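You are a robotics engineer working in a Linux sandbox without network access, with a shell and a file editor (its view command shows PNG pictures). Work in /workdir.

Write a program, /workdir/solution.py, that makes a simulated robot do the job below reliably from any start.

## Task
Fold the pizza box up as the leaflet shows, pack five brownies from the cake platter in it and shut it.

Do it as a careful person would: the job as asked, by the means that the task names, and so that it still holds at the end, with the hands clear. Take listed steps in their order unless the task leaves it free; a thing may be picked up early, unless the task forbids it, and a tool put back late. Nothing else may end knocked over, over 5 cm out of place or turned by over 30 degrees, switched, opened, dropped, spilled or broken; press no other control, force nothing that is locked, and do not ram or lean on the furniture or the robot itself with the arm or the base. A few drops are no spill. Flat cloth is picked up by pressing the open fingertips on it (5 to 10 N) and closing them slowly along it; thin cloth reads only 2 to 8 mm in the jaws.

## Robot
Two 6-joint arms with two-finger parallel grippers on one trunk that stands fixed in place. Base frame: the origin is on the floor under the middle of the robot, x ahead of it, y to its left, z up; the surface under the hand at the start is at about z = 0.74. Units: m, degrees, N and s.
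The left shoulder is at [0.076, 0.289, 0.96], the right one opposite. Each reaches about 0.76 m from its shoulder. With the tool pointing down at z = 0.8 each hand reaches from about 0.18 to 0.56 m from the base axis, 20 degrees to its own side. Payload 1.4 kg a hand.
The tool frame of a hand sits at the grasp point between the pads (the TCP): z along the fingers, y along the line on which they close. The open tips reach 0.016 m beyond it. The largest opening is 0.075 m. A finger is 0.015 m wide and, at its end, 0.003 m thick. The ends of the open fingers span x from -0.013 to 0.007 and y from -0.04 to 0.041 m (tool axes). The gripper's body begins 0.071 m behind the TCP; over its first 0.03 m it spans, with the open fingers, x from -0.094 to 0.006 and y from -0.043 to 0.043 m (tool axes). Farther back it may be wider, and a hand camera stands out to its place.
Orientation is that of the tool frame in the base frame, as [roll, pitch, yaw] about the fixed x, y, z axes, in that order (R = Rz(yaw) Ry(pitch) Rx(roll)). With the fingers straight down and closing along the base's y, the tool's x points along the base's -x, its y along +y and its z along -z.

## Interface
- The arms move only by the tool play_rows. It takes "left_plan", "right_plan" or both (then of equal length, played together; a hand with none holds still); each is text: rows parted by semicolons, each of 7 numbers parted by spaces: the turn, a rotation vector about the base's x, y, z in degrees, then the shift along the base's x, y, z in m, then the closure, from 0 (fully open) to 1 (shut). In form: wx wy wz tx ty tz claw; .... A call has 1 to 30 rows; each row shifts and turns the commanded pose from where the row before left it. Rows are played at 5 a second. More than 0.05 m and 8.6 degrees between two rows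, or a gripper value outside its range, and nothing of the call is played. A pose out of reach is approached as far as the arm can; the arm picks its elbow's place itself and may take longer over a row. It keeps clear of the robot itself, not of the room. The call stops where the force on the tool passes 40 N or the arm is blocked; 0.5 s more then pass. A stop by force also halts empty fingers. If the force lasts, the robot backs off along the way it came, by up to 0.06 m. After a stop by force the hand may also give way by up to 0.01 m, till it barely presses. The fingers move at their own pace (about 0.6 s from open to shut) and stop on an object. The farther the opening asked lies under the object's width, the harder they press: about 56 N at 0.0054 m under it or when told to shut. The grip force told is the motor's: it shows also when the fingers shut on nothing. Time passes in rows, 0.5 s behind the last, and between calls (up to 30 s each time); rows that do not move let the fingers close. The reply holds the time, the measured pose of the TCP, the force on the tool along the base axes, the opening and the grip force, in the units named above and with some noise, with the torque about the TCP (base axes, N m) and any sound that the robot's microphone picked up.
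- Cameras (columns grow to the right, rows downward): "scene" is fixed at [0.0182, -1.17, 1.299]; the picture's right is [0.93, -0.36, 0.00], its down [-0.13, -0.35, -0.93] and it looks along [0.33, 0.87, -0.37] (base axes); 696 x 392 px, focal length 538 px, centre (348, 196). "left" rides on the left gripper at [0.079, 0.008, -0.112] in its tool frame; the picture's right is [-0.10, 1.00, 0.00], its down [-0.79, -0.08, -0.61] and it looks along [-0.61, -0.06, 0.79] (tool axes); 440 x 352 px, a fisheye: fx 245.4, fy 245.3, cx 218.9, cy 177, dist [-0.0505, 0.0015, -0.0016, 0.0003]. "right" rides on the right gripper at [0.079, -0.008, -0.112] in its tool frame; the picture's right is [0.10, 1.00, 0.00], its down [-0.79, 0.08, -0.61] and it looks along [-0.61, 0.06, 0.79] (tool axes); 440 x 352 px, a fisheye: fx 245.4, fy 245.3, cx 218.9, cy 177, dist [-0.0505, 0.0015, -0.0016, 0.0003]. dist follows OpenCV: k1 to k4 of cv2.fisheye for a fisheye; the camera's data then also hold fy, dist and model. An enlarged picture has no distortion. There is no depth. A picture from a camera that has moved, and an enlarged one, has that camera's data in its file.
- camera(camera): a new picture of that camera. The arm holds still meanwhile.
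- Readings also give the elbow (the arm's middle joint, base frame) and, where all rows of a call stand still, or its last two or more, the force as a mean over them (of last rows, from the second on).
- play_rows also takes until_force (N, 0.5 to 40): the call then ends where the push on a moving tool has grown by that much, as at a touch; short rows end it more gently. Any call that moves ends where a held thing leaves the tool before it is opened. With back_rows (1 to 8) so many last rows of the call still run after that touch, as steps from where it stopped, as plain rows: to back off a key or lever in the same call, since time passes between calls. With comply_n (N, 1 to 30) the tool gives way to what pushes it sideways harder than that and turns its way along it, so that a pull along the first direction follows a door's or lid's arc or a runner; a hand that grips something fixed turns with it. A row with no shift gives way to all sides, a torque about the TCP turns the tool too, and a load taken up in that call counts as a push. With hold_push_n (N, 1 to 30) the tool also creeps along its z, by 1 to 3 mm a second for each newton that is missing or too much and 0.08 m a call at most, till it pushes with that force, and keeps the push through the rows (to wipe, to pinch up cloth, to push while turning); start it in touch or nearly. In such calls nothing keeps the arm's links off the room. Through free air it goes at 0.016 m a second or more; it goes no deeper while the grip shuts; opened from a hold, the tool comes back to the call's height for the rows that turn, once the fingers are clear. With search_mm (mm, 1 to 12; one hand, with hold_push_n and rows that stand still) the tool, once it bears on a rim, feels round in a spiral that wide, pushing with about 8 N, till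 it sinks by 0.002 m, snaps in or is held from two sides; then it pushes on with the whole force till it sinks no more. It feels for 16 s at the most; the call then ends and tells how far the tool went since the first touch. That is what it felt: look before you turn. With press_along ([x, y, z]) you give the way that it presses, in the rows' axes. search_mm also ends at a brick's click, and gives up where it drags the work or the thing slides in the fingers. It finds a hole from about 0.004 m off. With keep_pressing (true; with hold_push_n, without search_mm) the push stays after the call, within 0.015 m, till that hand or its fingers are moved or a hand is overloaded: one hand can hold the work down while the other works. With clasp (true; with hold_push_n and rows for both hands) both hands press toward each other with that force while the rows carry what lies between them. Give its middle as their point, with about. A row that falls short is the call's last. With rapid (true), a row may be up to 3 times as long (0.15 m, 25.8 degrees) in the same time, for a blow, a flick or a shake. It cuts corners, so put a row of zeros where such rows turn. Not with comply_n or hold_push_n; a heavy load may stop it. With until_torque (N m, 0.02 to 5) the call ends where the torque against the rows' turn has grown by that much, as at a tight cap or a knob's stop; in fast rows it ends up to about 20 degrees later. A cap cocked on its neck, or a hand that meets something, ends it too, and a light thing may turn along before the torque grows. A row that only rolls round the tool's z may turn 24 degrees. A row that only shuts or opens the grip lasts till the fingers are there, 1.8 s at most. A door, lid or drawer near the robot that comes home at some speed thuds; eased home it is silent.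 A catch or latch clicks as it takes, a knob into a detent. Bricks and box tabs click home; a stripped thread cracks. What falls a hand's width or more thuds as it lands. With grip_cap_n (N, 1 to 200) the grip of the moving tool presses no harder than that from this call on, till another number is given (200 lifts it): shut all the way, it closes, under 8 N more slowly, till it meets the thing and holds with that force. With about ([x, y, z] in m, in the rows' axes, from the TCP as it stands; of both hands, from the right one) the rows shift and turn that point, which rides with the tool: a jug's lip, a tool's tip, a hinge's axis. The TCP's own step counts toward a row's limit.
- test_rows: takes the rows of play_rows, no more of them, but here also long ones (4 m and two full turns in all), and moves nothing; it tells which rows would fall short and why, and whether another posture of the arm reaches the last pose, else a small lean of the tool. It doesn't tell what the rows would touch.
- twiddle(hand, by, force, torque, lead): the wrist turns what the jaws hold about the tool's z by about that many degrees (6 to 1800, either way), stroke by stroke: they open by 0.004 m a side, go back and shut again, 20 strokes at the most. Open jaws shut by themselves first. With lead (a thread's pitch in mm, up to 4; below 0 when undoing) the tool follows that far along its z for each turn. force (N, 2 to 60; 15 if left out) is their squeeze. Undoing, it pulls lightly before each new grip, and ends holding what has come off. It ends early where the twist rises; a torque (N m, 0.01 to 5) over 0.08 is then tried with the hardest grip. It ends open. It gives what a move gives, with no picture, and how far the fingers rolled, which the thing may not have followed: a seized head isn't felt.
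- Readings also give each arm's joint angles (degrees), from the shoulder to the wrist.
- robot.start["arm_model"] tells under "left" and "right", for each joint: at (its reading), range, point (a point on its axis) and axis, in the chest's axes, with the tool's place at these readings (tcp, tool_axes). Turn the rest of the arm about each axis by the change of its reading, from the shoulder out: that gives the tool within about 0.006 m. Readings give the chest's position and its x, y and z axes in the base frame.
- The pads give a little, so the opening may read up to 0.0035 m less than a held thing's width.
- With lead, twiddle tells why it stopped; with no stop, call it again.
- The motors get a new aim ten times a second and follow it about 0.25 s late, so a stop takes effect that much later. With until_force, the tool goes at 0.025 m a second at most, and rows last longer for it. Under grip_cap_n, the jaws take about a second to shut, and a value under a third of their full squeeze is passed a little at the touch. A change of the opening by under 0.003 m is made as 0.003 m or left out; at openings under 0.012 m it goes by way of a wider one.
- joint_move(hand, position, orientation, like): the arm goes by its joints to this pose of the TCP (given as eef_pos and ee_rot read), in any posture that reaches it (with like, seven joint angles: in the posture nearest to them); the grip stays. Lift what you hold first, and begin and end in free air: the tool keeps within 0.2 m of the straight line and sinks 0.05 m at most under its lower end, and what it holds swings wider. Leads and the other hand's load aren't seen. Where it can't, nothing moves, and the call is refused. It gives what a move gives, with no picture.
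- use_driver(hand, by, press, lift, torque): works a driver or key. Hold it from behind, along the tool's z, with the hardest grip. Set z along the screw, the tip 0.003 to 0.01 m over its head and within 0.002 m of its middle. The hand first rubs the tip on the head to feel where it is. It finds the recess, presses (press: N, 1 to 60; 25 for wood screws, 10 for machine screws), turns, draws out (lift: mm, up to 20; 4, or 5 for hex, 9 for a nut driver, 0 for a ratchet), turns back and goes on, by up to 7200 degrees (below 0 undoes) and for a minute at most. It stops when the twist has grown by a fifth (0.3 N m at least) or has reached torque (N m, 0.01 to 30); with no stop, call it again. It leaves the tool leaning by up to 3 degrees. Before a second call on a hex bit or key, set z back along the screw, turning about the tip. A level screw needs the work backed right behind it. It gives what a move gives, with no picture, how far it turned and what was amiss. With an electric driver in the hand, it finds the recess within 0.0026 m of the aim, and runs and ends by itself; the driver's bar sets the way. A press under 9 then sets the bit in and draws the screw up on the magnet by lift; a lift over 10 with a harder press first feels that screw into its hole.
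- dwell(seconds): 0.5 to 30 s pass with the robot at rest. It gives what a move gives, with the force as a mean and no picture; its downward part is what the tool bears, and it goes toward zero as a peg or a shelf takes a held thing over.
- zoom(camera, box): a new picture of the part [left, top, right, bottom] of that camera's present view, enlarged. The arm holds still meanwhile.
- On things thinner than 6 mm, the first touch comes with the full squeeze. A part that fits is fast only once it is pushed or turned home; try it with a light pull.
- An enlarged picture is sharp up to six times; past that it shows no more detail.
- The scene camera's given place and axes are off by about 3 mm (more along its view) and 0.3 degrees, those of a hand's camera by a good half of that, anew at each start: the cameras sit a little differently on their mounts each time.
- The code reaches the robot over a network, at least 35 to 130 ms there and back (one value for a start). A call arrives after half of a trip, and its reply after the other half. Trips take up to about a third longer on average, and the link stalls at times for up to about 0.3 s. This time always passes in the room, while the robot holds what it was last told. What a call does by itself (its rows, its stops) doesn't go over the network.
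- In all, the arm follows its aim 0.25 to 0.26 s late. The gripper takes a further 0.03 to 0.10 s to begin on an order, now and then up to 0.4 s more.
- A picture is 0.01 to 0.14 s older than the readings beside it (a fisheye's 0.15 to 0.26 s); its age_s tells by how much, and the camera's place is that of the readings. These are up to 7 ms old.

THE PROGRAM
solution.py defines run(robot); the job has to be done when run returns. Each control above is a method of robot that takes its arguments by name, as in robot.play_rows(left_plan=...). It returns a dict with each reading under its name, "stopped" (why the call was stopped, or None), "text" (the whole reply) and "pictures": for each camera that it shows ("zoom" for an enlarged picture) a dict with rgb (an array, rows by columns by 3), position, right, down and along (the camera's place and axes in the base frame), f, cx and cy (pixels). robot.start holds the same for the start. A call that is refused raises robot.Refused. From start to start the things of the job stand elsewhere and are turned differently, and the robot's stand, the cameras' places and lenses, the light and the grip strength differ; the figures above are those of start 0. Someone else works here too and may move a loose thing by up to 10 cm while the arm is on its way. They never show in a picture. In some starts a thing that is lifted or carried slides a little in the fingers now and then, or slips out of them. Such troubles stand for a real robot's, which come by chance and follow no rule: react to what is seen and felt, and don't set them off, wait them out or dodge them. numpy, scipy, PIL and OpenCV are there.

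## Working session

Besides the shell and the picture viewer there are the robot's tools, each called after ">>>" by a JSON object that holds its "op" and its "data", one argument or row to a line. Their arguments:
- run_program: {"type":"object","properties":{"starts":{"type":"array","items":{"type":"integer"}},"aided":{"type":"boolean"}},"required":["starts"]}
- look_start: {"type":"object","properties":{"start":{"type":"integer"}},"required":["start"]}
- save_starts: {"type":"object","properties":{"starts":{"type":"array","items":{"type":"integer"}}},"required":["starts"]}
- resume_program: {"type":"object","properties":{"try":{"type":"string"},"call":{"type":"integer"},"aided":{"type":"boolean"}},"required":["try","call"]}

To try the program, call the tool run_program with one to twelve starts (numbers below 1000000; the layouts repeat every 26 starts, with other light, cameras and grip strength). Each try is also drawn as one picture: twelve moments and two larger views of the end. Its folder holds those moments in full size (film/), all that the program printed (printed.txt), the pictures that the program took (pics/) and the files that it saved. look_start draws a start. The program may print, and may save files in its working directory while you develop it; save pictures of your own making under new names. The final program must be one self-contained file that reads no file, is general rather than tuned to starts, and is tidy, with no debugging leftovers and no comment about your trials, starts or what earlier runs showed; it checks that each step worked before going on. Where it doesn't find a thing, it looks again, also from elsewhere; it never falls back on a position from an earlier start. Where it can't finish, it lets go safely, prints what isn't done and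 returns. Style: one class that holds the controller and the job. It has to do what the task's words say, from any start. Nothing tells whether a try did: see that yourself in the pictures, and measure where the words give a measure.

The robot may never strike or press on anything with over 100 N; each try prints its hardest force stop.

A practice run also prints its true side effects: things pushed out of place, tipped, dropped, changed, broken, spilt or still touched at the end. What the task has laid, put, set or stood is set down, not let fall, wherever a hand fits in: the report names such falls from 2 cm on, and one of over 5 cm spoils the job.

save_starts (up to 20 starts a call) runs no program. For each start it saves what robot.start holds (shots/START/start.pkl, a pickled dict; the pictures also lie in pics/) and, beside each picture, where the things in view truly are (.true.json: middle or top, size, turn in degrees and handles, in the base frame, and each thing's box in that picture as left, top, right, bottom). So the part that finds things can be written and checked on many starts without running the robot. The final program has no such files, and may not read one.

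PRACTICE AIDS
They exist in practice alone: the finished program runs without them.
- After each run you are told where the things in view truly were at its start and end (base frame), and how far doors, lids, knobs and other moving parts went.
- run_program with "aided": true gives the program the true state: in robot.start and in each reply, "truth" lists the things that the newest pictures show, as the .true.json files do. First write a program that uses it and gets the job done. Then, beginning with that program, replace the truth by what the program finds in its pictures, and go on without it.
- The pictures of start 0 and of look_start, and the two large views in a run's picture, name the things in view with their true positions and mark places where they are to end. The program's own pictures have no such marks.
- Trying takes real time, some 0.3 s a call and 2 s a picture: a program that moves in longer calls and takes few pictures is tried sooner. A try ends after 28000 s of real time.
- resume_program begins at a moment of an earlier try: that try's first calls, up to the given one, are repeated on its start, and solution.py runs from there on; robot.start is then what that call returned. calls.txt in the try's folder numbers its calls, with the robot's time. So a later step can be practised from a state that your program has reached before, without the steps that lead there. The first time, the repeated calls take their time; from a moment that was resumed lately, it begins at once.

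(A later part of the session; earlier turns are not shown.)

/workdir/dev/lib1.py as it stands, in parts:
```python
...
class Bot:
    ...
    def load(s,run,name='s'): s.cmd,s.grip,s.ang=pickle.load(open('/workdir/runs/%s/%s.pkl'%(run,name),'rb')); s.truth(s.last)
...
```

```bash
cd /workdir && grep -n 'def pinch' runs/054_start4/solution.py runs/057_start6/solution.py; sed -n '/def pinch_way/,/ the sides/p' runs/057_start6/solution.py | cut -c1-170; awk '/MARK stage2/{f=1} /MARK stage3/{f=0} f' runs/057_start6/log.txt | grep ' pinch' | sed -E 's/ (fBE|nBE|fFE|nFE)[=~][-0-9()±]+//g; s/:[0-9]+//' | cut -c1-130 | head -24;  for n in 10 3; do awk '/MARK stage2/{f=1} /MARK stage3/{f=0} f' runs/059_start$n/log.txt | grep ' pinch' | sed -E 's/ (fBE|nBE|fFE|nFE)[=~][-0-9()±]+//g; s/:[0-9]+//' | cut -c1-130 | head -15; done
```

```text
runs/054_start4/solution.py:1000:    def pinch_phases(self, hinge, along, tool):
runs/054_start4/solution.py:1016:    def pinch(self, hand, phases):
runs/057_start6/solution.py:964:    def pinch_way(self, hinge, along, tool, lean=0.0, width=OPEN, press=0, up=0.0, squeeze=0.0):
runs/057_start6/solution.py:973:    def pinch_phases(self, hinge, along, tool):
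runs/057_start6/solution.py:979:    def pinch(self, choice):
    def pinch_way(self, hinge, along, tool, lean=0.0, width=OPEN, press=0, up=0.0, squeeze=0.0):
        """The jaws are astride of a panel that lies nearly flat, with the inner fingertip on the panel's parent."""
        panel = PANELS[hinge]
        inset = OPEN - 0.0045 - BREADTH[hinge] * cos(self.angle(hinge))
        spot = panel.hinge + along * np.abs(cross(panel.outward, Z)) - inset * panel.outward + (CARD + up) * Z
        return self.way(spot, turn(cross(panel.outward, Z), lean) @ tool, width - squeeze,
                        TIP - np.sign(tool[:, 1] @ panel.outward) * (width / 2 + 0.001) * Y,
                        -press * (Z + 0.1 * (lean > 3) * panel.outward))

    def pinch_phases(self, hinge, along, tool):
        """Waypoints to come over a flat panel, to press beside its crease, and to come away after leaning over."""
        at = partial(self.pinch_way, hinge, along, tool)
        return [[at(up=0.085), at(up=0.012)], [at(up=up) for up in (0.008, 0.004, 0)] + [at(press=press) for press in (5, 11, 17, 24)],
                [at(35, 0.07, 7)], [at(35, press=3), at(35, up=0.006), at(17, up=0.03), at(up=0.085)]]

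    def pinch(self, choice):
        """Lift a panel's edge: catch it with the outer fingertip, and lean the hand over on the inner one."""
        hand, (above, down, ease, away), (hinge, _, tool) = choice.hand, choice.phases(), choice.phases.args
        at, rest, breadth = partial(self.pinch_way, *choice.phases.args), self.angle(hinge), BREADTH[hinge]
        self.settle({hand: above[1:]}, 0.0025)
        self.move({hand: down}, still=1)
        tilt = 0
        if rest < 7:
            tilt = -2.2 - np.degrees(self.in_box(hand, TIP)[1][2, 1]) * np.sign(tool[:, 1] @ PANELS[hinge].outward)
            self.move({hand: [at(tilt, press=24)]}, still=1)
        self.move({hand: [at(tilt, 0.071, 24, squeeze=0.013)]}, still=2, grip_cap_n=7)
        inset, share = self.width(hand) - breadth * cos(rest), np.arange(1, 9) / 8
        height = np.minimum(breadth * sin(rest) + inset * sin(35 * share), 0.8 * breadth)
        widths = inset * cos(35 * share) + np.sqrt(breadth ** 2 - height ** 2)
        asked = np.maximum(0.058 - 0.014 * share, 0.051) if rest < 7 else widths - 0.004 * (1 + share)
        self.move({hand: [at(lean, width, 24, squeeze=width - goal) for lean, width, goal in zip(35 * share, widths, asked)]},
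                  step=0.05, grip_cap_n=4.5 if rest < 7 else 3)
        self.settle({hand: ease + away}, 0.03, grip_cap_n=200)
        self.disturb(0.004, 1.5)
        self.expect(hinge, max(rest, 0) + 12, 12)
        self.look(hand)

    # ------------------------------------------------------------ the sides
#156 t293 pinch  |l -22,175,14 w74.9 g0 F0,1,1 
#157 t295 pinch  |l -23,178,-1 w74.9 g0 F1,-1,23 
#158 t296 pinch  |l -23,178,-2 w74.9 g0 F0,-1,20 
#159 t303 pinch B346,2,-7.0  |l -23,175,-2 w66.8 g7 F1,1,22 
#160 t305 pinch B346,0,-7.0 IW=15 WT=28 |l -25,168,17 w59.0 g8 F-1,4,21 
#161 t308 pinch IW=1 WT=9 |l -20,176,88 w74.9 g0 F1,-1,-2 
#162 t308 pinch  SEE l ok 0.73 110  est 338,4,-6.9 WT~1(9)±2 IW~6(1)±3 fS~76(76)±2 nS~76(76)±1
#165 t312 pinch  |l -23,174,16 w74.9 g0 F-0,0,1 
#166 t314 pinch  |l -23,178,-1 w74.9 g1 F0,-1,21 
#167 t315 pinch  |l -22,178,-2 w74.9 g1 F1,-2,22 
#168 t321 pinch B347,2,-7.0  |l -24,177,-2 w59.3 g14 F-0,0,20 
#169 t323 pinch B347,0,-7.0 IW=16 WT=33 |l -25,172,16 w52.0 g4 F-1,7,22 
#170 t326 pinch B346,-1,-7.0 IW=1 WT=10 |l -22,176,88 w74.6 g0 F1,-1,-1 
#171 t326 pinch  SEE l ok 0.77 110  est 339,2,-6.8 WT~2(10)±2 IW~7(1)±3 fS~78(76)±2 nS~75(76)±1
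#174 t330 pinch  |l -23,175,15 w74.6 g0 F-0,1,1 
#175 t332 pinch  |l -23,177,-1 w74.6 g0 F2,-0,24 
#176 t333 pinch  |l -23,178,-2 w74.9 g1 F1,-1,22 
#177 t339 pinch B347,1,-7.0  |l -24,176,-2 w62.1 g13 F0,1,20 
#178 t342 pinch B347,-1,-7.0 IW=17 WT=36 |l -25,170,16 w53.3 g8 F-1,6,20 
#179 t345 pinch B346,-2,-7.0 IW=2 WT=13 |l -22,176,87 w74.9 g0 F0,0,-1 
#180 t345 pinch  SEE l ok 0.74 111  est 339,1,-6.7 WT~2(13)±2 IW~10(2)±3 fS~79(76)±2 nS~75(76)±1
#183 t349 pinch  |l -23,174,17 w74.9 g0 F0,1,0 
#184 t351 pinch  |l -24,176,-1 w74.9 g0 F1,-1,23 
#185 t354 pinch B347,-2,-7.0 IW=3 |l -24,175,-1 w58.5 g12 F0,0,19 
#87 t171 pinch  |l -23,177,11 w71.1 g0 F1,-1,0 
#88 t172 pinch  |l -24,179,12 w71.1 g0 F-0,0,1 
#89 t173 pinch  |l -22,178,13 w71.1 g0 F0,-1,-0 
#90 t175 pinch  |l -25,180,-2 w71.1 g0 F-0,1,15 
#91 t177 pinch  |l -23,180,-3 w71.2 g0 F1,-4,25 
#92 t183 pinch B382,-2,0.0  |l -24,178,-3 w62.6 g10 F0,-0,24 
#93 t186 pinch B382,-3,0.0 IW=23 WT=19 |l -25,173,18 w54.1 g8 F-0,3,24 
#94 t189 pinch IW=6 WT=4 |l -25,184,83 w75.0 g0 F0,-0,0 
#95 t189 pinch  SEE l ok 0.85 115  est 377,1,0.3 WT~1(4)±2 IW~3(6)±3 fS~77(77)±1 nS~75(76)±1
#98 t192 pinch  |l -22,180,12 w70.9 g0 F-0,1,1 
#99 t194 pinch  |l -22,179,12 w70.9 g0 F1,-0,-1 
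#100 t195 pinch  |l -24,180,12 w70.9 g0 F1,0,-0 
#101 t197 pinch  |l -23,179,-1 w70.9 g0 F0,2,15 
#102 t198 pinch  |l -21,181,-2 w71.1 g0 F2,-3,22 
#103 t205 pinch B382,0,0.0  |l -24,178,-3 w61.2 g14 F-1,0,22 
#88 t169 pinch  |l -24,179,13 w69.2 g0 F-1,-1,0 
#89 t171 pinch  |l -25,179,1 w68.9 g0 F1,0,17 
#90 t173 pinch  |l -24,180,-0 w69.2 g1 F0,-2,22 
#91 t179 pinch B380,3,0.0  |l -25,176,-0 w59.1 g15 F0,-0,23 
#92 t182 pinch B380,1,0.0 IW=32 WT=10 |l -26,171,21 w50.4 g13 F-1,4,24 
#93 t185 pinch B380,0,0.0 IW=10 WT=0 |l -24,182,87 w74.5 g0 F1,-0,-0 
#94 t185 pinch  SEE l ok 0.72 123  est 374,-1,-1.2 IW~4(10)±3 fS~78(78)±1 nS~79(79)±1
#97 t189 pinch  |l -24,178,17 w71.7 g0 F0,-1,1 
#98 t191 pinch  |l -25,180,2 w71.7 g0 F1,-0,15 
#99 t192 pinch  |l -25,180,0 w71.7 g1 F0,-1,21 
#100 t199 pinch B381,2,0.0  |l -27,175,0 w60.5 g16 F-1,0,22 
#101 t201 pinch B381,0,0.0 IW=42 WT=11 |l -26,170,21 w51.0 g7 F-1,4,19 
#102 t204 pinch B381,-4,0.0 IW=16 WT=0 |l -24,179,86 w74.8 g0 F0,-1,-0 
#103 t204 pinch  SEE l ok 0.71 117  est 375,-6,-1.2 IW~10(16)±3 fS~78(78)±1 nS~79(79)±1
#106 t208 pinch  |l -21,175,16 w74.8 g0 F1,-0,1 
```

```bash
cd /workdir && cat src/b_see.py | sed -n 1,175p; sed -n '/# -* pictures/,$p' src/a_head.py
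```

```text
class GiveUp(Exception):
    """The job cannot be carried on."""


Way = namedtuple('Way', 'tcp tool width wrench')                # a waypoint: true pose, opening, push on the world
Choice = namedtuple('Choice', 'cost hand phases')               # one way to do a step; phases() gives lists of waypoints


def stack(ways):
    return Way(*map(np.array, zip(*ways)))


def lifted(way, height):
    """The same pose, so much higher and touching nothing."""
    return way._replace(tcp=way.tcp + height * Z, wrench=0 * way.wrench)


class PizzaBoxJob:
    """Estimates where the box and the hands truly are, moves the soft arms, and does the job."""

    def __init__(self, robot):
        self.robot, self.reading = robot, robot.start
        self.root = {hand: vec(0.06, y, 0) + robot.start['chest position'] for hand, y in zip(HANDS, (0.3, -0.3))}
        self.state = np.zeros(TILT + 1)
        self.state[BOX] = 0.4, 0, 0
        self.spread = np.diag(np.r_[ARM_SPREAD, ARM_SPREAD, 0.2, 0.2, 0.5, [0.003] * len(HINGES), WOBBLE_SPREAD, 0] ** 2)
        self.sighted, self.loose, self.clicks, self.holding = set(), [], 0, False
        self.table_edge = self.platter_edge = None
        self.lag, self.shy = {hand: np.zeros(6) for hand in HANDS}, dict.fromkeys(HANDS, 0.003)
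        self.aim, self.command, self.joints, self.bracing = {}, {}, {}, set()
        for hand in HANDS:
            self.rebase(hand, self.width(hand), stopped=True)

    # ------------------------------------------------------------ where things are

    def width(self, hand):
        return self.reading[hand + '_grip_width']

    def read_pose(self, hand):
        return (np.array(self.reading[hand + '_eef_pos']),
                Rotation.from_euler('xyz', self.reading[hand + '_ee_rot'], degrees=True).as_matrix())

    def true_pose(self, hand, state=None, loaded=False):
        """The TCP's pose in the base frame, with the arm's errors taken out of the reading."""
        errors = (self.state if state is None else state)[ARM[hand]]
        q = inverse(self.root[hand], *self.read_pose(hand))[0]
        jacobian, weight = forward(self.root[hand], q)[2:4]
        q = q + errors[:6] + errors[6:12] * weight
        if loaded:
            q = q + FLEX * jacobian.T @ np.r_[self.reading[hand + '_contact_force'], self.reading[hand + '_ft_torque']] / STIFFNESS
        return forward(self.root[hand] + errors[12:15], q)[:2]

    def box_frame(self, state=None):
        x, y, yaw, tilt = (self.state if state is None else state)[np.r_[BOX, TILT]]
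        level = spin(yaw * Z)
        axes = level @ spin(-tilt * X)
        return vec(x, y, TABLE) + (level - axes) @ (0.103 * Y), axes

    def in_box(self, hand, tip):
        """Where a point of the tool is in the box frame, and the tool's orientation there."""
        tcp, tool = self.true_pose(hand, loaded=True)
        origin, axes = self.box_frame()
        return (tcp + tool @ tip - origin) @ axes, axes.T @ tool

    def angle(self, hinge):
        return np.degrees(self.state[FOLDS][HINGES.index(hinge)])

    def doubt(self, hinge):
        index = FOLDS.start + HINGES.index(hinge)
        return np.degrees(np.sqrt(self.spread[index, index]))

    def reset(self, index, value, spread):
        """Put a fresh guess in the place of a part of the state."""
        index = np.atleast_1d(np.arange(len(self.state))[index])
        self.state[index] = value
        self.spread[index, :] = self.spread[:, index] = 0
        self.spread[index, index] = np.square(spread)

    def expect(self, hinge, degrees, spread):
        self.reset(FOLDS.start + HINGES.index(hinge), np.radians(degrees), np.radians(spread))

    def disturb(self, shift=0.006, degrees=2):
        """The box has been touched and may have slid by about so much."""
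        self.spread[BOX, BOX] += np.diag(vec(shift, shift, np.radians(degrees)) ** 2)
        self.spread[FOLDS, FOLDS] += np.diag(np.radians(1.5 * (self.state[FOLDS] > 0.1)) ** 2)

    def mount(self, hand, picture, state):
        """The camera's place and axes in the tool frame."""
        tcp, tool = self.read_pose(hand)
        errors = state[ARM[hand]]
        axes = tool.T @ np.stack([picture['right'], picture['down'], picture['along']], 1)
        return (picture['position'] - tcp) @ tool + errors[15:18], spin(errors[18:21]) @ axes

    def eye(self, hand, picture, state):
        """The camera's place and axes in the base frame."""
        tcp, tool = self.true_pose(hand, state, loaded=np.any(self.aim[hand].wrench))
        place, axes = self.mount(hand, picture, state)
        return tcp + tool @ place + state[WOBBLE][:3], spin(state[WOBBLE][3:]) @ tool @ axes

    def eye_in_box(self, hand, picture, state):
        place, axes = self.eye(hand, picture, state)
        origin, box = self.box_frame(state)
        return (place - origin) @ box, box.T @ axes

    def slopes(self, function, state, hand):
        """Derivatives of a function of the state, by the entries that bear on this hand's camera."""
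        value = function(state)
        result = np.zeros((len(value), len(state)))
        for index in np.r_[ARM[hand], BOX, WOBBLE, TILT]:
            nudged = state.copy()
            nudged[index] += 1e-5
            result[:, index] = (function(nudged) - value) / 1e-5
        return result

    def solve(self, state, slopes, misses, weights):
        """One step of the iterated Kalman filter: the state and spread that explain the misses at state."""
        information = slopes.T @ (slopes * weights[:, None])
        spread = np.linalg.solve(np.eye(len(state)) + self.spread @ information, self.spread)
        step = spread @ (slopes.T @ (weights * (misses + slopes @ (state - self.state))))
        return self.state + step, (spread + spread.T) / 2

    def learn_fingertips(self, hand, picture):
        """Calibrate the camera's mount on the two fingertips, if both are seen against the card."""
        tips = np.array([[0.0058, side * (self.width(hand) / 2 + 0.002), 0.0148] for side in (-1, 1)])

        def pixels(state):
            place, axes = self.mount(hand, picture, state)
            return project(picture, (tips - place) @ axes).ravel()

        planes = colour_planes(picture['rgb'])
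        found = [find_fingertip(planes, pixel) for pixel in pixels(self.state).reshape(2, 2)]
        if all(pixel is not None for pixel in found):
            misses = np.ravel(found) - pixels(self.state)
            if np.abs(misses).max() < 11:
                self.state, self.spread = self.solve(self.state, self.slopes(pixels, self.state, hand), misses,
                                                     1 / vec(2, 1, 2, 1) ** 2)

    def fit(self, hand, picture, state, reaches):
        """Fit the box's outline to a picture, from a first guess: state, spread, share and count of matches."""
        planes = colour_planes(picture['rgb'])
        spread = self.spread
        for reach in reaches:
            place, axes = self.eye_in_box(hand, picture, state)
            shape = fold_blank(state[FOLDS])
            panel, point, aside, along, bare = outline_from(shape, place)
            panel, point, aside, along = panel[bare], point[bare], aside[bare], along[bare]
            pixel = project(picture, (point - place) @ axes)
            gradient = np.stack([project(picture, (point + 1e-5 * e - place) @ axes) - pixel for e in np.eye(3)], -1) / 1e-5
            normal = np.einsum('nij,nj->ni', gradient, along)[:, ::-1] * [-1, 1]
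            normal *= (np.sign(np.einsum('ni,nij,nj->n', normal, gradient, aside)) / np.linalg.norm(normal, axis=1))[:, None]
            offset, found, clear = find_edges(planes, pixel, normal, reach)
            if found.sum() < 12:
                return state, spread, 0, 0
            pull = np.einsum('ni,nij->nj', normal, gradient)[found]
            panel, point, offset = panel[found], point[found], offset[found]

            def pose(trial):
                moved, turned = self.eye_in_box(hand, picture, trial)
                return np.r_[moved, rotvec_of(turned @ axes.T)]

            slopes = -np.c_[pull, cross(point - place, pull)] @ self.slopes(pose, state, hand)
            for number, hinge in enumerate(HINGES):
                rotation, shift = shape[0][number + 1], shape[1][number + 1]
                swing = cross(rotation @ cross(PANELS[hinge].outward, Z), point - rotation @ PANELS[hinge].hinge - shift)
                slopes[:, FOLDS.start + number] = (pull * swing).sum(1) * MOVED_BY[panel, number]
            better = state
            for _ in range(3):
                left = offset - slopes @ (better - state)
                weights = 1 / (1 + (left / (reach / 4)) ** 2) / max(1.2, reach / 2) ** 2
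                better, spread = self.solve(state, slopes, offset, weights)
            state = better
        matches = np.sum(np.abs(left) < 1.5)
        return state, spread, matches / max(np.sum(clear | found), 1), matches
# ---------------------------------------------------------------- pictures

def project(picture, points):
    """Pixels of points that are given in the axes of a fisheye camera."""
    radius = np.hypot(points[..., 0], points[..., 1]) + 1e-12
    angle = np.arctan2(radius, points[..., 2])
    scale = angle * np.polyval([*picture['dist'][::-1], 1], angle ** 2) / radius
    return np.stack([picture['f'] * points[..., 0] * scale + picture['cx'],
                     picture['fy'] * points[..., 1] * scale + picture['cy']], -1)


def sample(image, pixels):
    return map_coordinates(image, [pixels[..., 1], pixels[..., 0]], order=1, cval=0)


def colour_planes(rgb):
    """Red minus blue, the same as a share of both, and brightness."""
    smooth = cv2.GaussianBlur(rgb.astype(np.float32), (0, 0), 0.7)
    red, blue = smooth[..., 0], smooth[..., 2]
    return red - blue, (red - blue) / (red + blue + 8), smooth.max(2)


def find_edges(planes, pixels, normals, reach):
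    """Look along each normal for the step from card to its surroundings: offset, found, and open to view."""
    steps = np.arange(-reach - 3, reach + 3.01, 0.5)
    lines = pixels[:, None] + steps[:, None] * normals[:, None]
    tint, warmth, light = (sample(plane, lines) for plane in planes)
    drop = tint[:, 4:-8] - tint[:, 8:-4]
    valid = (warmth[:, :-12] > 0.14) & (warmth[:, 12:] < 0.12) & (light[:, 12:] > DARK)
    best = (drop * valid * (1 - 0.3 * np.abs(steps[6:-6]) / reach)).argmax(1)
    rows, inner = np.arange(len(best)), np.clip(best, 1, drop.shape[1] - 2)
    before, peak, after = (drop[rows, inner + k] for k in (-1, 0, 1))
    offset = steps[inner + 6] + 0.5 * np.clip(0.5 * (before - after) / np.minimum(before - 2 * peak + after, -1e-3), -1, 1)
    middle = len(steps) // 2
    clear = (light[:, middle + 6] > DARK) & ((light[:, middle - 6] > DARK) | (warmth[:, middle - 6] > 0.14))
    return offset, valid[rows, inner] & (peak > 10) & (best == inner), clear


def find_fingertip(planes, pixel):
    """Apex of the dark finger that ends near pixel, or None unless it stands out against card all round."""
    left, top = np.round(pixel).astype(int) - 14
    _, warmth, light = (cv2.resize(plane[top:top + 28, left:left + 28], None, fx=4, fy=4) for plane in planes)
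    ground, finger = np.median(light[:16]), np.percentile(light[-16:], 10)
    dark = light < (ground + finger) / 2
    if ground < finger + 60 or dark[:16].any() or np.mean(warmth[~dark] > 0.14) < 0.93:
        return None
    labels = cv2.connectedComponents(dark.astype(np.uint8))[1]
    rows, columns = np.nonzero(labels == np.bincount(labels[dark]).argmax())
    return vec(left + (columns[rows < rows.min() + 4].mean() + 0.5) / 4 - 0.5, top + rows.min() / 4 - 0.5)


def find_cake(rgb):
    """Where a picture shows a brownie's top, which is redder than card."""
    red, green, blue = np.moveaxis(cv2.GaussianBlur(rgb.astype(np.float32), (0, 0), 1), -1, 0)
    return ((red - blue > 0.14 * (red + blue)) & (green - blue < 0.44 * (red - blue)) & (red > 70)).astype(np.float32)


def find_squares(mask, side):
    """Squares of this side in a mask: row, column, turn in degrees, and how well each stands out (1 at the best)."""
    half = side
    inside = np.abs(np.indices((2 * half + 1,) * 2) - half).max(0) / (side / 2)
    template = (np.clip((1 - inside) * side / 2 + 0.5, 0, 1) * 2 - (inside < 1.3)).astype(np.float32) / side ** 2
    yaws = np.arange(-42, 46, 3)
    scores = np.array([cv2.filter2D(mask, -1, cv2.warpAffine(template, cv2.getRotationMatrix2D((half, half), float(yaw), 1),
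                                                             template.shape)) for yaw in yaws])
    best, found = scores.max(0), []
    while best.max() > 0.45:
        row, column = np.unravel_index(best.argmax(), best.shape)
        peak = np.maximum(best - best.max() + 0.04, 0) * (np.abs(np.indices(best.shape).T - (row, column)).max(-1).T < side / 3)
        found.append((*center_of_mass(peak), yaws[scores[:, row, column].argmax()], best.max()))
        cv2.circle(best, (int(column), int(row)), int(0.85 * side), 0, -1)
    return np.reshape(found, (-1, 4))


DARK = 75
BROWNIE = vec(0.048, 0.048, 0.02)
PLATTER = 0.007                     # how high the brownies lie on it
WORK_DEPTH = 0.35                   # of the free strip of table in front of the platter

# The estimator's state. Per arm: joint offsets, sag per N m, shift of its root, shift and turn of its camera.
ARM = {'left': slice(0, 21), 'right': slice(21, 42)}
ARM_SPREAD = np.r_[np.radians([2, 2, 2, 4, 3, 3]), 0, 0.002, 0.002, 0.008, 0.008, 0.004, [0.006] * 3, [0.002] * 3, [0.004] * 3]
BOX = slice(42, 45)                 # x, y and yaw of the box frame
FOLDS = slice(45, 59)               # the hinges' angles
WOBBLE = slice(59, 65)              # what the arm's model misses in a single picture
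TILT = 65                           # how far the box is tipped on its front edge
WOBBLE_SPREAD = np.r_[[0.001] * 3, [0.004] * 3]
```

```bash
cd /workdir && python3 - <<'EOF'
import pickle,cv2,numpy as np
P=pickle.load(open('runs/059_start12/pics.pkl','rb'))
ims=[p['pic']['rgb'] for p in P[:6]]
cv2.imwrite('/tmp/a.png',np.concatenate([np.concatenate(ims[:3],1),np.concatenate(ims[3:6],1)],0)[...,::-1])
EOF
```

```text
(no output)
```

View /tmp/a.png

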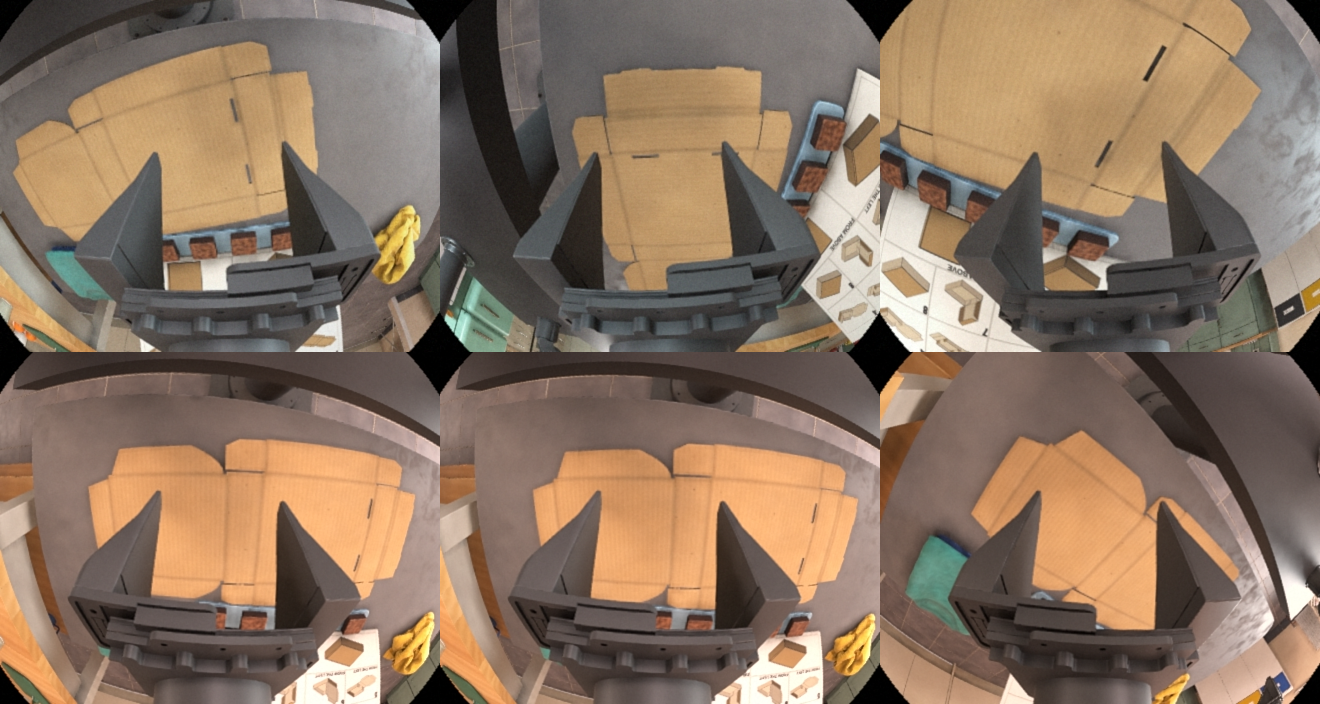

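```bash
cd /workdir && sed -n '175,$p' src/b_see.py; ls shots | wc -l; python3 - <<'EOF'
import pickle,cv2,numpy as np,glob
rows=[]
for d in sorted(glob.glob('runs/05[89]_start*')):
    try: P=pickle.load(open(d+'/pics.pkl','rb'))
    except Exception as e: continue
    o=d[5:]
    for h in ('left','right'):
        L=[]
        for p in [p for p in P if p['hand']==h][:3]:
            im=p['pic']['rgb'].astype(float); g=im[285:350,150:300].reshape(-1,3).mean(0)
            w=(im[...,0]-im[...,2])/(im[...,0]+im[...,2]+8); up=np.zeros(w.shape,bool); up[40:150,80:360]=1
            card=np.median(w[up&(w>.2)]); t=w[up&(w<.19)&(im.max(2)>75)]
            L.append(((g[0]-g[2])/(g[0]+g[2]),(g[1]*2-g[0]-g[2])/(g[0]+g[2]),card,np.median(t) if len(t) else np.nan,g.mean()/1000))
        L=np.array(L); o+=' | g %s gm %.2f card %.2f table %.2f L%.0f'%(' '.join('%5.2f'%v for v in L[:,0]),L[:,1].mean(),L[0,2],L[0,3],L[0,4]*1000)
    print(o)
EOF
```

```text
        return state, spread, matches / max(np.sum(clear | found), 1), matches

    def from_above(self, hand, picture, height, corner, size, pitch):
        """The picture as laid on a level plane: rows run along the base's x and columns along its y."""
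        place, axes = self.eye(hand, picture, self.state)
        rows, columns = np.indices(size)
        points = np.stack([corner[0] + rows * pitch, corner[1] + columns * pitch, np.full(size, TABLE + height)], -1)
        pixels = project(picture, (points - place) @ axes).astype(np.float32)
        return cv2.remap(picture['rgb'], pixels[..., 0], pixels[..., 1], cv2.INTER_LINEAR)

    def search(self, hand, picture):
        """Guesses of the state, with the box wherever on the table its shape matches the picture best."""
        pitch, corner, half = 0.005, vec(-0.3, -0.85), 90
        _, warmth, light = colour_planes(self.from_above(hand, picture, CARD, corner, (280, 340), pitch))
        evidence = np.where(warmth > 0.13, 1, np.where(light > DARK, -1, 0)).astype(np.float32)
        eye = self.eye_in_box(hand, picture, self.state)[0]
        grid = np.stack([*(np.indices((2 * half + 1,) * 2) - half) * pitch, np.zeros((2 * half + 1,) * 2)], -1)
        shadow = np.isfinite(cast(fold_blank(self.state[FOLDS]), eye, grid.reshape(-1, 3) - eye))
        shadow = shadow.reshape(grid.shape[:2]).astype(np.float32)
        template = 2 * shadow - cv2.dilate(shadow, np.ones((9, 9)))
        guesses = []
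        for yaw in range(-60, 61, 4):
            turned = cv2.warpAffine(template, cv2.getRotationMatrix2D((half, half), yaw, 1), template.shape)
            _, score, _, (column, row) = cv2.minMaxLoc(cv2.matchTemplate(evidence, turned, cv2.TM_CCORR))
            guesses.append((score, *(corner + (vec(row, column) + half) * pitch), np.radians(yaw)))
        return max(guesses)[1:]

    def scan(self, hand, picture, state, hinge):
        """The state with this hinge at the angle whose silhouette agrees best with the picture."""
        _, warmth, light = colour_planes(picture['rgb'])
        place, axes = self.eye_in_box(hand, picture, state)
        index, moved = FOLDS.start + HINGES.index(hinge), MOVED_BY[RIM_PANEL, HINGES.index(hinge)]
        trials = np.repeat(state[None], 41, 0)
        trials[:, index] = np.maximum(self.state[index] + np.radians(self.doubt(hinge)) * np.linspace(-3, 3, 41), -0.7 * ('ear' in hinge))
        shapes = [fold_blank(trial[FOLDS]) for trial in trials]
        owner, inset = RIM_PANEL[moved][::2], (RIM_POINT - 0.002 * RIM_OUT)[moved][::2]
        rays = np.concatenate([np.einsum('nij,nj->ni', turns[owner], inset) + shifts[owner] for turns, shifts in shapes]) - place
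        pixels = project(picture, rays @ axes)
        evidence = np.where(sample(warmth, pixels) > 0.13, 1, np.where(sample(light, pixels) > DARK, -1, 0))
        scores = vec(*(evidence @ np.isfinite(cast(shape, place, rays)) for shape in shapes))
        return trials[np.argmax(scores - np.linspace(-3, 3, 41) ** 2)]

    def observe(self, hand, picture):
        """Update the estimate from a picture. Tells whether the box was found in it."""
        self.reset(WOBBLE, 0, WOBBLE_SPREAD)
        kept = self.state.copy(), self.spread.copy()
        for anew in (True,) if hand not in self.sighted else (False, True):
            state = self.state.copy()
            if anew:
                state[BOX] = self.search(hand, picture)
                if hand in self.sighted or not self.sighted or np.linalg.norm((state - self.state)[BOX] * [1, 1, 0.3]) > 0.06:
                    self.reset(BOX, state[BOX], vec(0.03, 0.03, 0.1))
            state = self.fit(hand, picture, state, (28, 20, 12, 7) if anew else (14, 8, 5))[0]
            for hinge in HINGES:
                if self.doubt(hinge) > 5:
                    state = self.scan(hand, picture, state, hinge)
            state, spread, share, matches = self.fit(hand, picture, state, (7, 4, 3, 3))
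            self.match = share, matches, anew
            if share > 0.6 and matches > 40:
                self.state, self.spread = state, spread
                self.sighted.add(hand)
                return True
        self.state, self.spread = kept
        return False

    def find_brownies(self, hand, picture, height, near, reach):
        """The brownies that lie so high over the table, within reach (x, y) of a place: x, y, yaw and certainty."""
        pitch, corner = 0.002, near - reach - BROWNIE[0]
        view = self.from_above(hand, picture, height + BROWNIE[2], corner, tuple((2 * (near - corner) / pitch).astype(int)), pitch)
        return find_squares(find_cake(view), round(BROWNIE[0] / pitch)) * [pitch, pitch, 1, 1] + [*corner, 0, 0]
26
058_start0 | g -0.02 -0.03 -0.01 gm -0.02 card 0.22 table -0.00 L51 | g -0.04 -0.02 -0.05 gm -0.03 card 0.21 table -0.01 L72
058_start1 | g  0.07  0.08  0.09 gm -0.01 card 0.30 table 0.07 L52 | g  0.04  0.06  0.05 gm 0.01 card 0.27 table 0.05 L56
058_start13 | g  0.00 -0.01  0.03 gm -0.03 card 0.25 table 0.04 L75 | g -0.01  0.02 -0.02 gm -0.01 card 0.25 table 0.03 L74
058_start14 | g  0.01 -0.00  0.03 gm 0.02 card 0.25 table 0.02 L59 | g  0.03  0.06  0.03 gm 0.01 card 0.28 table 0.04 L57
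058_start15 | g -0.02 -0.03 -0.01 gm -0.01 card 0.23 table -0.00 L62 | g -0.03 -0.03 -0.03 gm -0.01 card 0.23 table -0.01 L52
058_start2 | g -0.02 -0.03 -0.00 gm -0.03 card 0.24 table 0.00 L75 | g -0.08 -0.06 -0.08 gm -0.05 card 0.21 table 0.18 L69
058_start20 | g  0.02  0.01  0.04 gm -0.01 card 0.25 table 0.06 L66 | g -0.03 -0.02 -0.03 gm 0.00 card 0.22 table 0.15 L63
058_start22 | g -0.03 -0.04  0.01 gm -0.02 card 0.28 table 0.04 L66 | g -0.05 -0.04 -0.06 gm -0.01 card 0.25 table 0.12 L64
058_start25 | g  0.03  0.02  0.06 gm 0.00 card 0.28 table 0.05 L68 | g  0.02  0.03  0.02 gm 0.02 card 0.26 table 0.04 L58
058_start4 | g  0.02  0.03  0.04 gm 0.03 card 0.24 table 0.05 L63 | g -0.01 -0.01 -0.01 gm -0.02 card 0.24 table 0.02 L59
058_start6 | g  0.01  0.02  0.03 gm -0.01 card 0.29 table 0.05 L73 | g -0.02  0.01 -0.03 gm 0.01 card 0.29 table 0.06 L70
058_start9 | g  0.00 -0.01  0.02 gm 0.00 card 0.25 table 0.02 L82 | g -0.01  0.01 -0.01 gm 0.02 card 0.25 table 0.02 L64
059_start10 | g -0.03 -0.04 -0.01 gm 0.02 card 0.23 table 0.00 L47 | g -0.04 -0.03 -0.04 gm 0.03 card 0.21 table -0.01 L45
059_start11 | g  0.01  0.00  0.02 gm -0.01 card 0.24 table 0.02 L48 | g  0.02  0.03  0.02 gm 0.01 card 0.27 table 0.03 L48
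059_start12 | g  0.01 -0.01  0.04 gm -0.00 card 0.27 table 0.03 L85 | g  0.10  0.10  0.15 gm -0.04 card 0.35 table 0.13 L86
059_start16 | g  0.02  0.01  0.04 gm -0.01 card 0.26 table 0.05 L52 | g -0.02  0.00 -0.02 gm 0.01 card 0.23 table 0.02 L61
059_start17 | g -0.06 -0.07 -0.07 gm 0.02 card 0.21 table -0.00 L72 | g  0.01  0.03  0.01 gm 0.00 card 0.24 table 0.04 L75
059_start18 | g -0.02 -0.03 -0.00 gm -0.04 card 0.23 table 0.00 L96 | g -0.03 -0.01 -0.04 gm -0.01 card 0.22 table -0.01 L91
059_start3 | g  0.01  0.01  0.02 gm -0.02 card 0.28 table 0.02 L85 | g -0.00  0.02 -0.01 gm -0.02 card 0.29 table -0.01 L84
059_start5 | g  0.08  0.07  0.10 gm 0.01 card 0.28 table 0.08 L77 | g  0.07  0.09  0.06 gm 0.03 card 0.27 table 0.08 L59
059_start7 | g  0.00 -0.00  0.01 gm 0.01 card 0.25 table 0.03 L98 | g  0.00  0.01 -0.00 gm 0.01 card 0.24 table 0.03 L75
059_start8 | g -0.01 -0.02  0.01 gm -0.00 card 0.23 table 0.01 L64 | g  0.03  0.05  0.03 gm -0.01 card 0.27 table 0.05 L55
```

```bash
cd /workdir && python3 - <<'EOF'
import pickle,cv2,numpy as np,glob
for d in sorted(glob.glob('runs/059_start*')):
    P=pickle.load(open(d+'/pics.pkl','rb'))
    o=d[5:]
    for h in ('left','right'):
        L=[]
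        for p in [p for p in P if p['hand']==h]:
            im=p['pic']['rgb'].astype(float); g=im[300:350,170:280].reshape(-1,3).mean(0); im2=im*g.mean()/g
            w=(im2[...,0]-im2[...,2])/(im2[...,0]+im2[...,2]+8); up=np.zeros(w.shape,bool); up[40:140,80:360]=1
            t=up&(w<.1)&(im.max(2)>50); c=up&(w>.15)
            L.append(((g[0]-g[2])/(g[0]+g[2]),g.mean(),np.median(w[c]) if c.any() else np.nan,np.median(im2.max(2)[t]) if t.sum()>500 else np.nan,np.median(w[t]) if t.sum()>500 else np.nan))
        L=np.array(L); q=lambda c,f: '/'.join(f%v for v in np.nanpercentile(c,[5,50,95]))
        o+=' | g %s L %s card %s tabL %s tw %s'%(q(L[:,0]*100,'%.0f'),q(L[:,1],'%.0f'),q(L[:,2]*100,'%.0f'),q(L[:,3],'%.0f'),q(L[:,4]*100,'%.0f'))
    print(o)
EOF
```

```text
059_start10 | g -5/-4/-3 L 37/45/53 card 25/28/29 tabL 84/112/144 tw 2/4/6 | g -5/-5/-3 L 38/45/53 card 25/26/30 tabL 71/132/164 tw 2/3/5
059_start11 | g -1/-1/0 L 39/43/52 card 24/27/29 tabL 90/114/121 tw 1/2/3 | g 0/1/5 L 30/38/44 card 20/25/27 tabL 69/106/120 tw -2/0/3
059_start12 | g -2/-0/2 L 65/75/82 card 25/28/29 tabL 106/116/126 tw 4/4/5 | g 9/9/12 L 53/76/83 card 27/27/28 tabL 91/112/116 tw 1/3/5
059_start16 | g -1/-0/1 L 47/53/60 card 25/27/31 tabL 109/130/151 tw 2/4/4 | g -4/-1/2 L 47/51/63 card 21/26/28 tabL 95/122/156 tw -2/2/5
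059_start17 | g -9/-8/-6 L 59/69/76 card 25/27/32 tabL 109/136/160 tw 3/4/5 | g -1/0/6 L 50/57/69 card 19/25/27 tabL 89/126/150 tw -4/3/6
059_start18 | g -4/-4/-2 L 76/95/100 card 25/26/26 tabL 113/118/127 tw 3/3/3 | g -5/-4/-1 L 58/65/84 card 26/27/29 tabL 110/125/141 tw 0/1/3
059_start3 | g -1/-1/0 L 63/74/88 card 25/29/32 tabL 101/112/127 tw 3/3/4 | g -1/0/3 L 46/66/77 card 25/27/31 tabL 100/147/165 tw -4/-1/4
059_start5 | g 6/8/9 L 63/71/78 card 22/24/28 tabL 106/128/154 tw -0/1/2 | g 6/7/12 L 42/54/66 card 17/21/25 tabL 87/123/138 tw -4/1/3
059_start7 | g -1/-1/0 L 79/89/104 card 24/27/31 tabL 100/134/155 tw 2/3/5 | g -0/0/1 L 49/63/76 card 25/27/28 tabL 87/104/121 tw 2/2/4
059_start8 | g -4/-3/-2 L 49/56/62 card 24/28/31 tabL 107/127/138 tw 2/3/5 | g 2/4/7 L 43/53/58 card 21/24/27 tabL 78/117/150 tw -3/1/3
```

```bash
cd /workdir && cat dev/pin.py | head -30; for n in 3 5 7 8 10 11 16 17 18; do echo == $n; awk '/MARK stage2/{f=0} /MARK stage1/{f=1} f' runs/059_start$n/log.txt | grep -E 'pinch:9(80|85)|pinch:990|PLAN arrange.*(near|far) side' | sed -E 's/ (fBE|nBE|fFE|nFE)[=~][-0-9()±]+//g; s/:[0-9]+//; s/PLAN arrange//; s/cpu.*//; s/ pinch//; s/SEE.*(est)//; s/#[0-9]+ t[0-9]+//' | awk '/ - /{printf "\n"} {printf "%s", $0}' | grep '|' | cut -c1-230 | head -6; done
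```

```text
import re,sys,glob
for d in sorted(glob.glob('/workdir/runs/%s_start*'%sys.argv[1])):
    out=[];cur=[];plan=''
    for l in open(d+'/log.txt'):
        if l.startswith('PLAN'): plan=' '.join(l.split()[4:8]) if 'side' in l or 'wall' in l else ''
        m=re.match(r'#(\d+) t\d+ (\w+):\d+(.*)',l)
        if not m: continue
        if m.group(2)=='pinch':
            t=m.group(3)
            w=re.search(r' w([\d.]+)',t); p=re.search(r'\|(\w) (-?\d+),(-?\d+),(-?\d+)',t); F=re.search(r'F(\S+)',t); a=re.findall(r'(fS|nS|IW)=(-?\d+)',t); g=re.search(r' g(\d+)',t)
            if w and float(w.group(1))<73 and p: cur.append('w%s g%s x%s z%s F%s'%(w.group(1),g.group(1) if g else '-',p.group(2) if 'side' in plan else p.group(3),p.group(4),F.group(1)))
            if a: cur.append(' '.join(k+v for k,v in a))
            if 'passed its' in t: cur.append('STOP')
            n=m.group(1)
        elif cur: out.append('  #%s %s: '%(n,plan[:1])+' | '.join(cur)); cur=[]
    if cur: out.append('  #%s: '%n+' | '.join(cur))
    print(d[-12:]); print('\n'.join(out[:int(sys.argv[2])]))
== 3
 s11 - r near side 0.07 [90.  0.  0.]   |r -115,71,4 w65.2 g9 F-1,-0,23  B381,-88,-16.0 nS=18 |r -104,70,21 w51.2 g0 F1,1,21    377,-89,-16.5 nS~13(18)±3
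 s11 - r near side 0.07 [90.  0.  0.]   |r -112,68,5 w67.8 g12 F-2,-0,26  nS=62 |r -105,66,23 w57.7 g7 F-4,-3,23    378,-89,-16.3 nS~24(28)±3
 s11 - l far side 0.035 [-90.   0.   0.]  B344,16,1.0  |l 117,31,5 w63.8 g10 F-0,-1,22  B342,16,1.0 fS=15 |l 105,30,21 w48.2 g0 F3,-2,10    337,14,-0.1 fS~14(15)±3 nS~80(79)±1
 s11 - l far side 0.035 [-90.   0.   0.]  B342,16,1.0  |l 112,29,5 w67.5 g11 F-0,-1,21  B336,14,2.0 fS=54 |l 104,29,23 w52.1 g3 F2,-1,16    337,14,-0.0 fS~24(24)±12 nS~79(79)±2   328,14,1.1 fS~19(24)±3 nS~78(79)±1
== 5
 s7 - r near side -0.07 [90.  0.  0.]  B425,-3,1.0  |r -114,-69,4 w67.5 g14 F-1,-0,24  B427,-3,2.0 nS=23 |r -108,-71,22 w54.3 g0 F-5,0,18    419,-10,1.2 nS~17(19)±3
 s11 - l far side 0.07 [-90.   0.   0.]  B377,12,0.0  |l 117,67,1 w66.7 g14 F1,-1,20  B376,11,0.0 fS=9 |l 105,65,19 w52.7 g0 F2,-2,13    368,7,-1.2 fS~12(9)±12 nS~77(76)±2   368,5,-1.2 fS~6(9)±2 nS~77(76)±2
 s11 - l far side 0.07 [-90.   0.   0.]  B377,12,0.0  |l 116,67,1 w67.2 g13 F1,-1,21  B372,11,0.0 fS=16 |l 106,65,19 w51.8 g0 F4,-1,12    368,6,-0.9 fS~18(16)±12 nS~77(76)±2   362,5,-0.2 fS~13(16)±2 nS~73(76)±1
 s11 - l far side 0.07 [-90.   0.   0.]   |l 113,65,3 w67.8 g10 F1,-1,21  B363,9,2.0 fS=50 |l 102,66,18 w51.0 g2 F3,0,11    355,5,1.3 fS~27(25)±2 nS~73(76)±2
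== 7
 s9 - l near side 0 [-90.   0.   0.]  B445,147,0.0  |l -116,1,1 w66.9 g14 F-0,-0,21  B446,147,0.0 nS=17 |l -109,3,20 w53.3 g0 F-5,0,20    447,150,0.8 nS~13(17)±3
 s9 - l near side 0.035 [-90.   0.   0.]   |l -116,36,2 w65.0 g10 F-1,-1,22  B451,145,-1.0 nS=55 |l -112,37,19 w49.8 g3 F-5,1,20    453,149,0.3 nS~24(26)±3
 s10 - r far side -0.07 [90.  0.  0.]  B370,-7,-1.0  |r 113,-70,5 w66.9 g14 F-1,-0,23  B368,-7,-1.0 fS=13 |r 106,-67,23 w50.2 g0 F1,1,16    371,-5,-0.1 fS~11(13)±3 nS~78(78)±1
 s10 - r far side -0.07 [90.  0.  0.]   |r 112,-68,6 w64.0 g10 F1,0,23  B358,-7,-1.0 fS=37 |r 106,-66,22 w47.0 g0 F3,1,13    357,-4,0.2 fS~15(16)±2 nS~78(77)±1
 s11 - l far side 0.07 [-90.   0.   0.]   |l 112,67,2 w66.9 g8 F1,-1,20  B344,-9,0.0  |l 105,69,17 w50.2 g0 F-0,0,2 ol passed its limit at 40 N (the readings are from after the stop); the commanded pose is now the measured one   3
== 8
 s12 - r far side 0 [90.  0.  0.]   |r 113,2,1 w67.9 g9 F0,1,21   |r 100,3,18 w52.6 g0 F0,1,19    280,-88,-9.0 fS~-2(0)±2
 s12 - r far side 0 [90.  0.  0.]   |r 113,1,1 w65.3 g10 F1,-0,21  B285,-85,-9.0 fS=17 |r 104,3,19 w50.0 g0 F2,0,19    277,-87,-9.0 fS~13(17)±2
 s12 - r far side 0 [90.  0.  0.]   |r 111,1,2 w68.0 g12 F1,0,20  B283,-85,-9.0 fS=60 |r 102,2,20 w54.9 g6 F4,-0,17    272,-86,-8.6 fS~23(27)±2
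 s-4 - r near side 0.07 [90.  0.  0.]   |r -119,70,3 w66.2 g16 F1,1,27  B348,-2,-6.0 nS=17 |r -107,70,20 w51.5 g0 F-3,1,18    340,-0,-6.9 fS~74(76)±2 nS~11(17)±3
 s-3 - r near side 0.07 [90.  0.  0.]   |r -114,71,5 w68.0 g14 F-2,-1,24  nS=65 |r -107,67,24 w56.3 g7 F-8,-13,28    343,0,-7.5 fS~73(76)±2 nS~26(30)±3
== 10
 s4 - l near side 0.07 [-90.   0.   0.]   |l -116,71,-1 w66.8 g15 F-0,0,23  B449,11,8.0 nS=5 |l -104,76,14 w49.4 g0 F-3,2,19    445,13,9.2 nS~3(5)±3
 s3 - l near side 0.035 [-90.   0.   0.]  B448,11,8.0  |l -116,35,-1 w65.5 g8 F0,1,22  B456,10,8.0 nS=20 |l -106,37,14 w50.4 g0 F-5,3,19    456,10,9.1 nS~19(20)±3
 s10 - r far side -0.07 [90.  0.  0.]   |r 115,-67,3 w68.5 g9 F2,1,21  B373,-9,-1.0 fS=13 |r 104,-65,21 w51.6 g0 F2,2,12    369,-9,-0.6 fS~11(13)±2 nS~76(76)±1
 s11 - r far side -0.07 [90.  0.  0.]  fS=14 |r 113,-67,5 w67.1 g12 F2,1,23  B362,-9,-1.0 fS=44 |r 103,-67,20 w50.2 g1 F3,0,8    357,-9,-0.4 fS~20(21)±2 nS~76(76)±2
== 11
 s11 - r near side 0.035 [90.  0.  0.]  B390,-55,-12.0  |r -115,36,4 w66.5 g14 F-1,-1,23  B393,-56,-13.0 nS=18 |r -109,35,22 w52.5 g0 F-4,-1,22    390,-64,-14.2 nS~16(18)±3
 s11 - r near side 0.035 [90.  0.  0.]  B393,-55,-12.0  |r -113,35,5 w64.0 g11 F-1,0,23  B394,-56,-13.0 nS=64 |r -106,34,22 w53.2 g7 F-4,-1,22    390,-62,-14.3 nS~25(29)±3
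 s11 - r far side -0.07 [90.  0.  0.]   |r 115,-68,1 w66.8 g14 F1,1,20  fS=6 |r 102,-68,19 w50.8 g0 F1,1,13    363,-6,-1.9 fS~3(6)±3 nS~70(72)±2
 s11 - r far side -0.07 [90.  0.  0.]  B366,4,0.0 fS=7 |r 114,-68,2 w70.3 g14 F2,1,22  B358,4,0.0 fS=44 |r 105,-68,21 w53.9 g2 F3,1,14    356,-6,-1.9 fS~22(22)±3 nS~71(72)±2
== 16
 s3 - r near side -0.07 [90.  0.  0.]  B369,18,13.0  |r -115,-69,6 w66.4 g12 F1,0,18  right hand out of reach, approached as far as the arm can: row 1 (row 1: the arm would meet the robot's body; short by 0.025 m and 5.0 degrees) 
 s11 - l far side 0.07 [-90.   0.   0.]  B371,2,-1.0  |l 118,66,3 w65.1 g15 F1,-1,20  B370,1,-1.0 fS=11 |l 106,66,20 w51.0 g0 F3,-0,12    365,7,0.3 fS~12(11)±3 nS~77(77)±2
 s11 - l far side 0.07 [-90.   0.   0.]  B369,1,-1.0  |l 112,68,2 w67.2 g7 F-1,1,20  B360,0,0.0 fS=15 |l 104,66,19 w50.6 g0 F3,-1,12    356,5,1.8 fS~16(15)±2 nS~77(76)±2
 s11 - l far side 0.035 [-90.   0.   0.]  B351,-1,1.0  |l 112,33,1 w67.8 g11 F-0,0,20  B342,-3,2.0 fS=52 nS=76 |l 104,30,18 w50.8 g2 F4,-2,11    339,1,2.8 fS~25(23)±2 nS~77(76)±2
== 17
 s10 - r near side -0.07 [-90.   0.   0.]   |r -118,-72,1 w67.5 g15 F-2,-1,23  B392,-64,13.0 nS=47 |r -109,-71,24 w58.2 g0 F-8,1,12    407,-72,11.5 nS~16(19)±3
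 s5 - l far side 0.07 [-90.   0.   0.]  B363,15,0.0  |l 114,69,4 w67.2 g14 F-1,1,22  B357,14,1.0 fS=18 |l 107,67,21 w52.1 g0 F3,-1,12    364,11,-0.1 fS~16(18)±2 nS~79(78)±2
 s11 - l far side 0.07 [-90.   0.   0.]  B355,14,1.0 fS=19 |l 112,68,6 w64.1 g12 F1,-0,22  B347,12,2.0 fS=53 |l 103,68,20 w48.2 g3 F4,-0,10    357,6,1.4 fS~27(26)±2 nS~78(77)±2
== 18
 s11 - l near side 0.07 [-90.   0.   0.]   |l -117,69,-1 w66.1 g11 F-1,-1,22   |l -106,73,15 w50.0 g0 F-5,2,18    398,30,-7.6 
 s11 - l near side 0.035 [-90.   0.   0.]  B405,26,-10.0  |l -117,32,-1 w65.0 g10 F-1,0,22   |l -106,36,15 w49.7 g0 F-4,1,20    397,31,-7.7 
 s11 - l near side 0.035 [-90.   0.   0.]  B404,26,-9.0  |l -117,34,-1 w65.2 g15 F-1,0,22   |l -106,38,16 w50.9 g0 F-4,2,20    397,31,-7.6 
 s11 - l near side 0.035 [-90.   0.   0.]   |l -118,33,-1 w65.3 g9 F-1,-0,21   |l -105,37,15 w49.7 g0 F-4,1,19    396,31,-7.6 
 s11 - l near side 0.035 [-90.   0.   0.]  B403,26,-9.0  |l -117,33,-1 w64.6 g14 F-1,-1,22   |l -105,37,15 w49.3 g0 F-4,-0,20    395,31,-7.4 
 s11 - l near side 0.035 [-90.   0.   0.]  B402,26,-9.0  |l -117,33,-2 w65.2 g9 F-1,-0,21   |l -105,37,15 w49.1 g0 F-4,2,20    394,32,-7.2 
```

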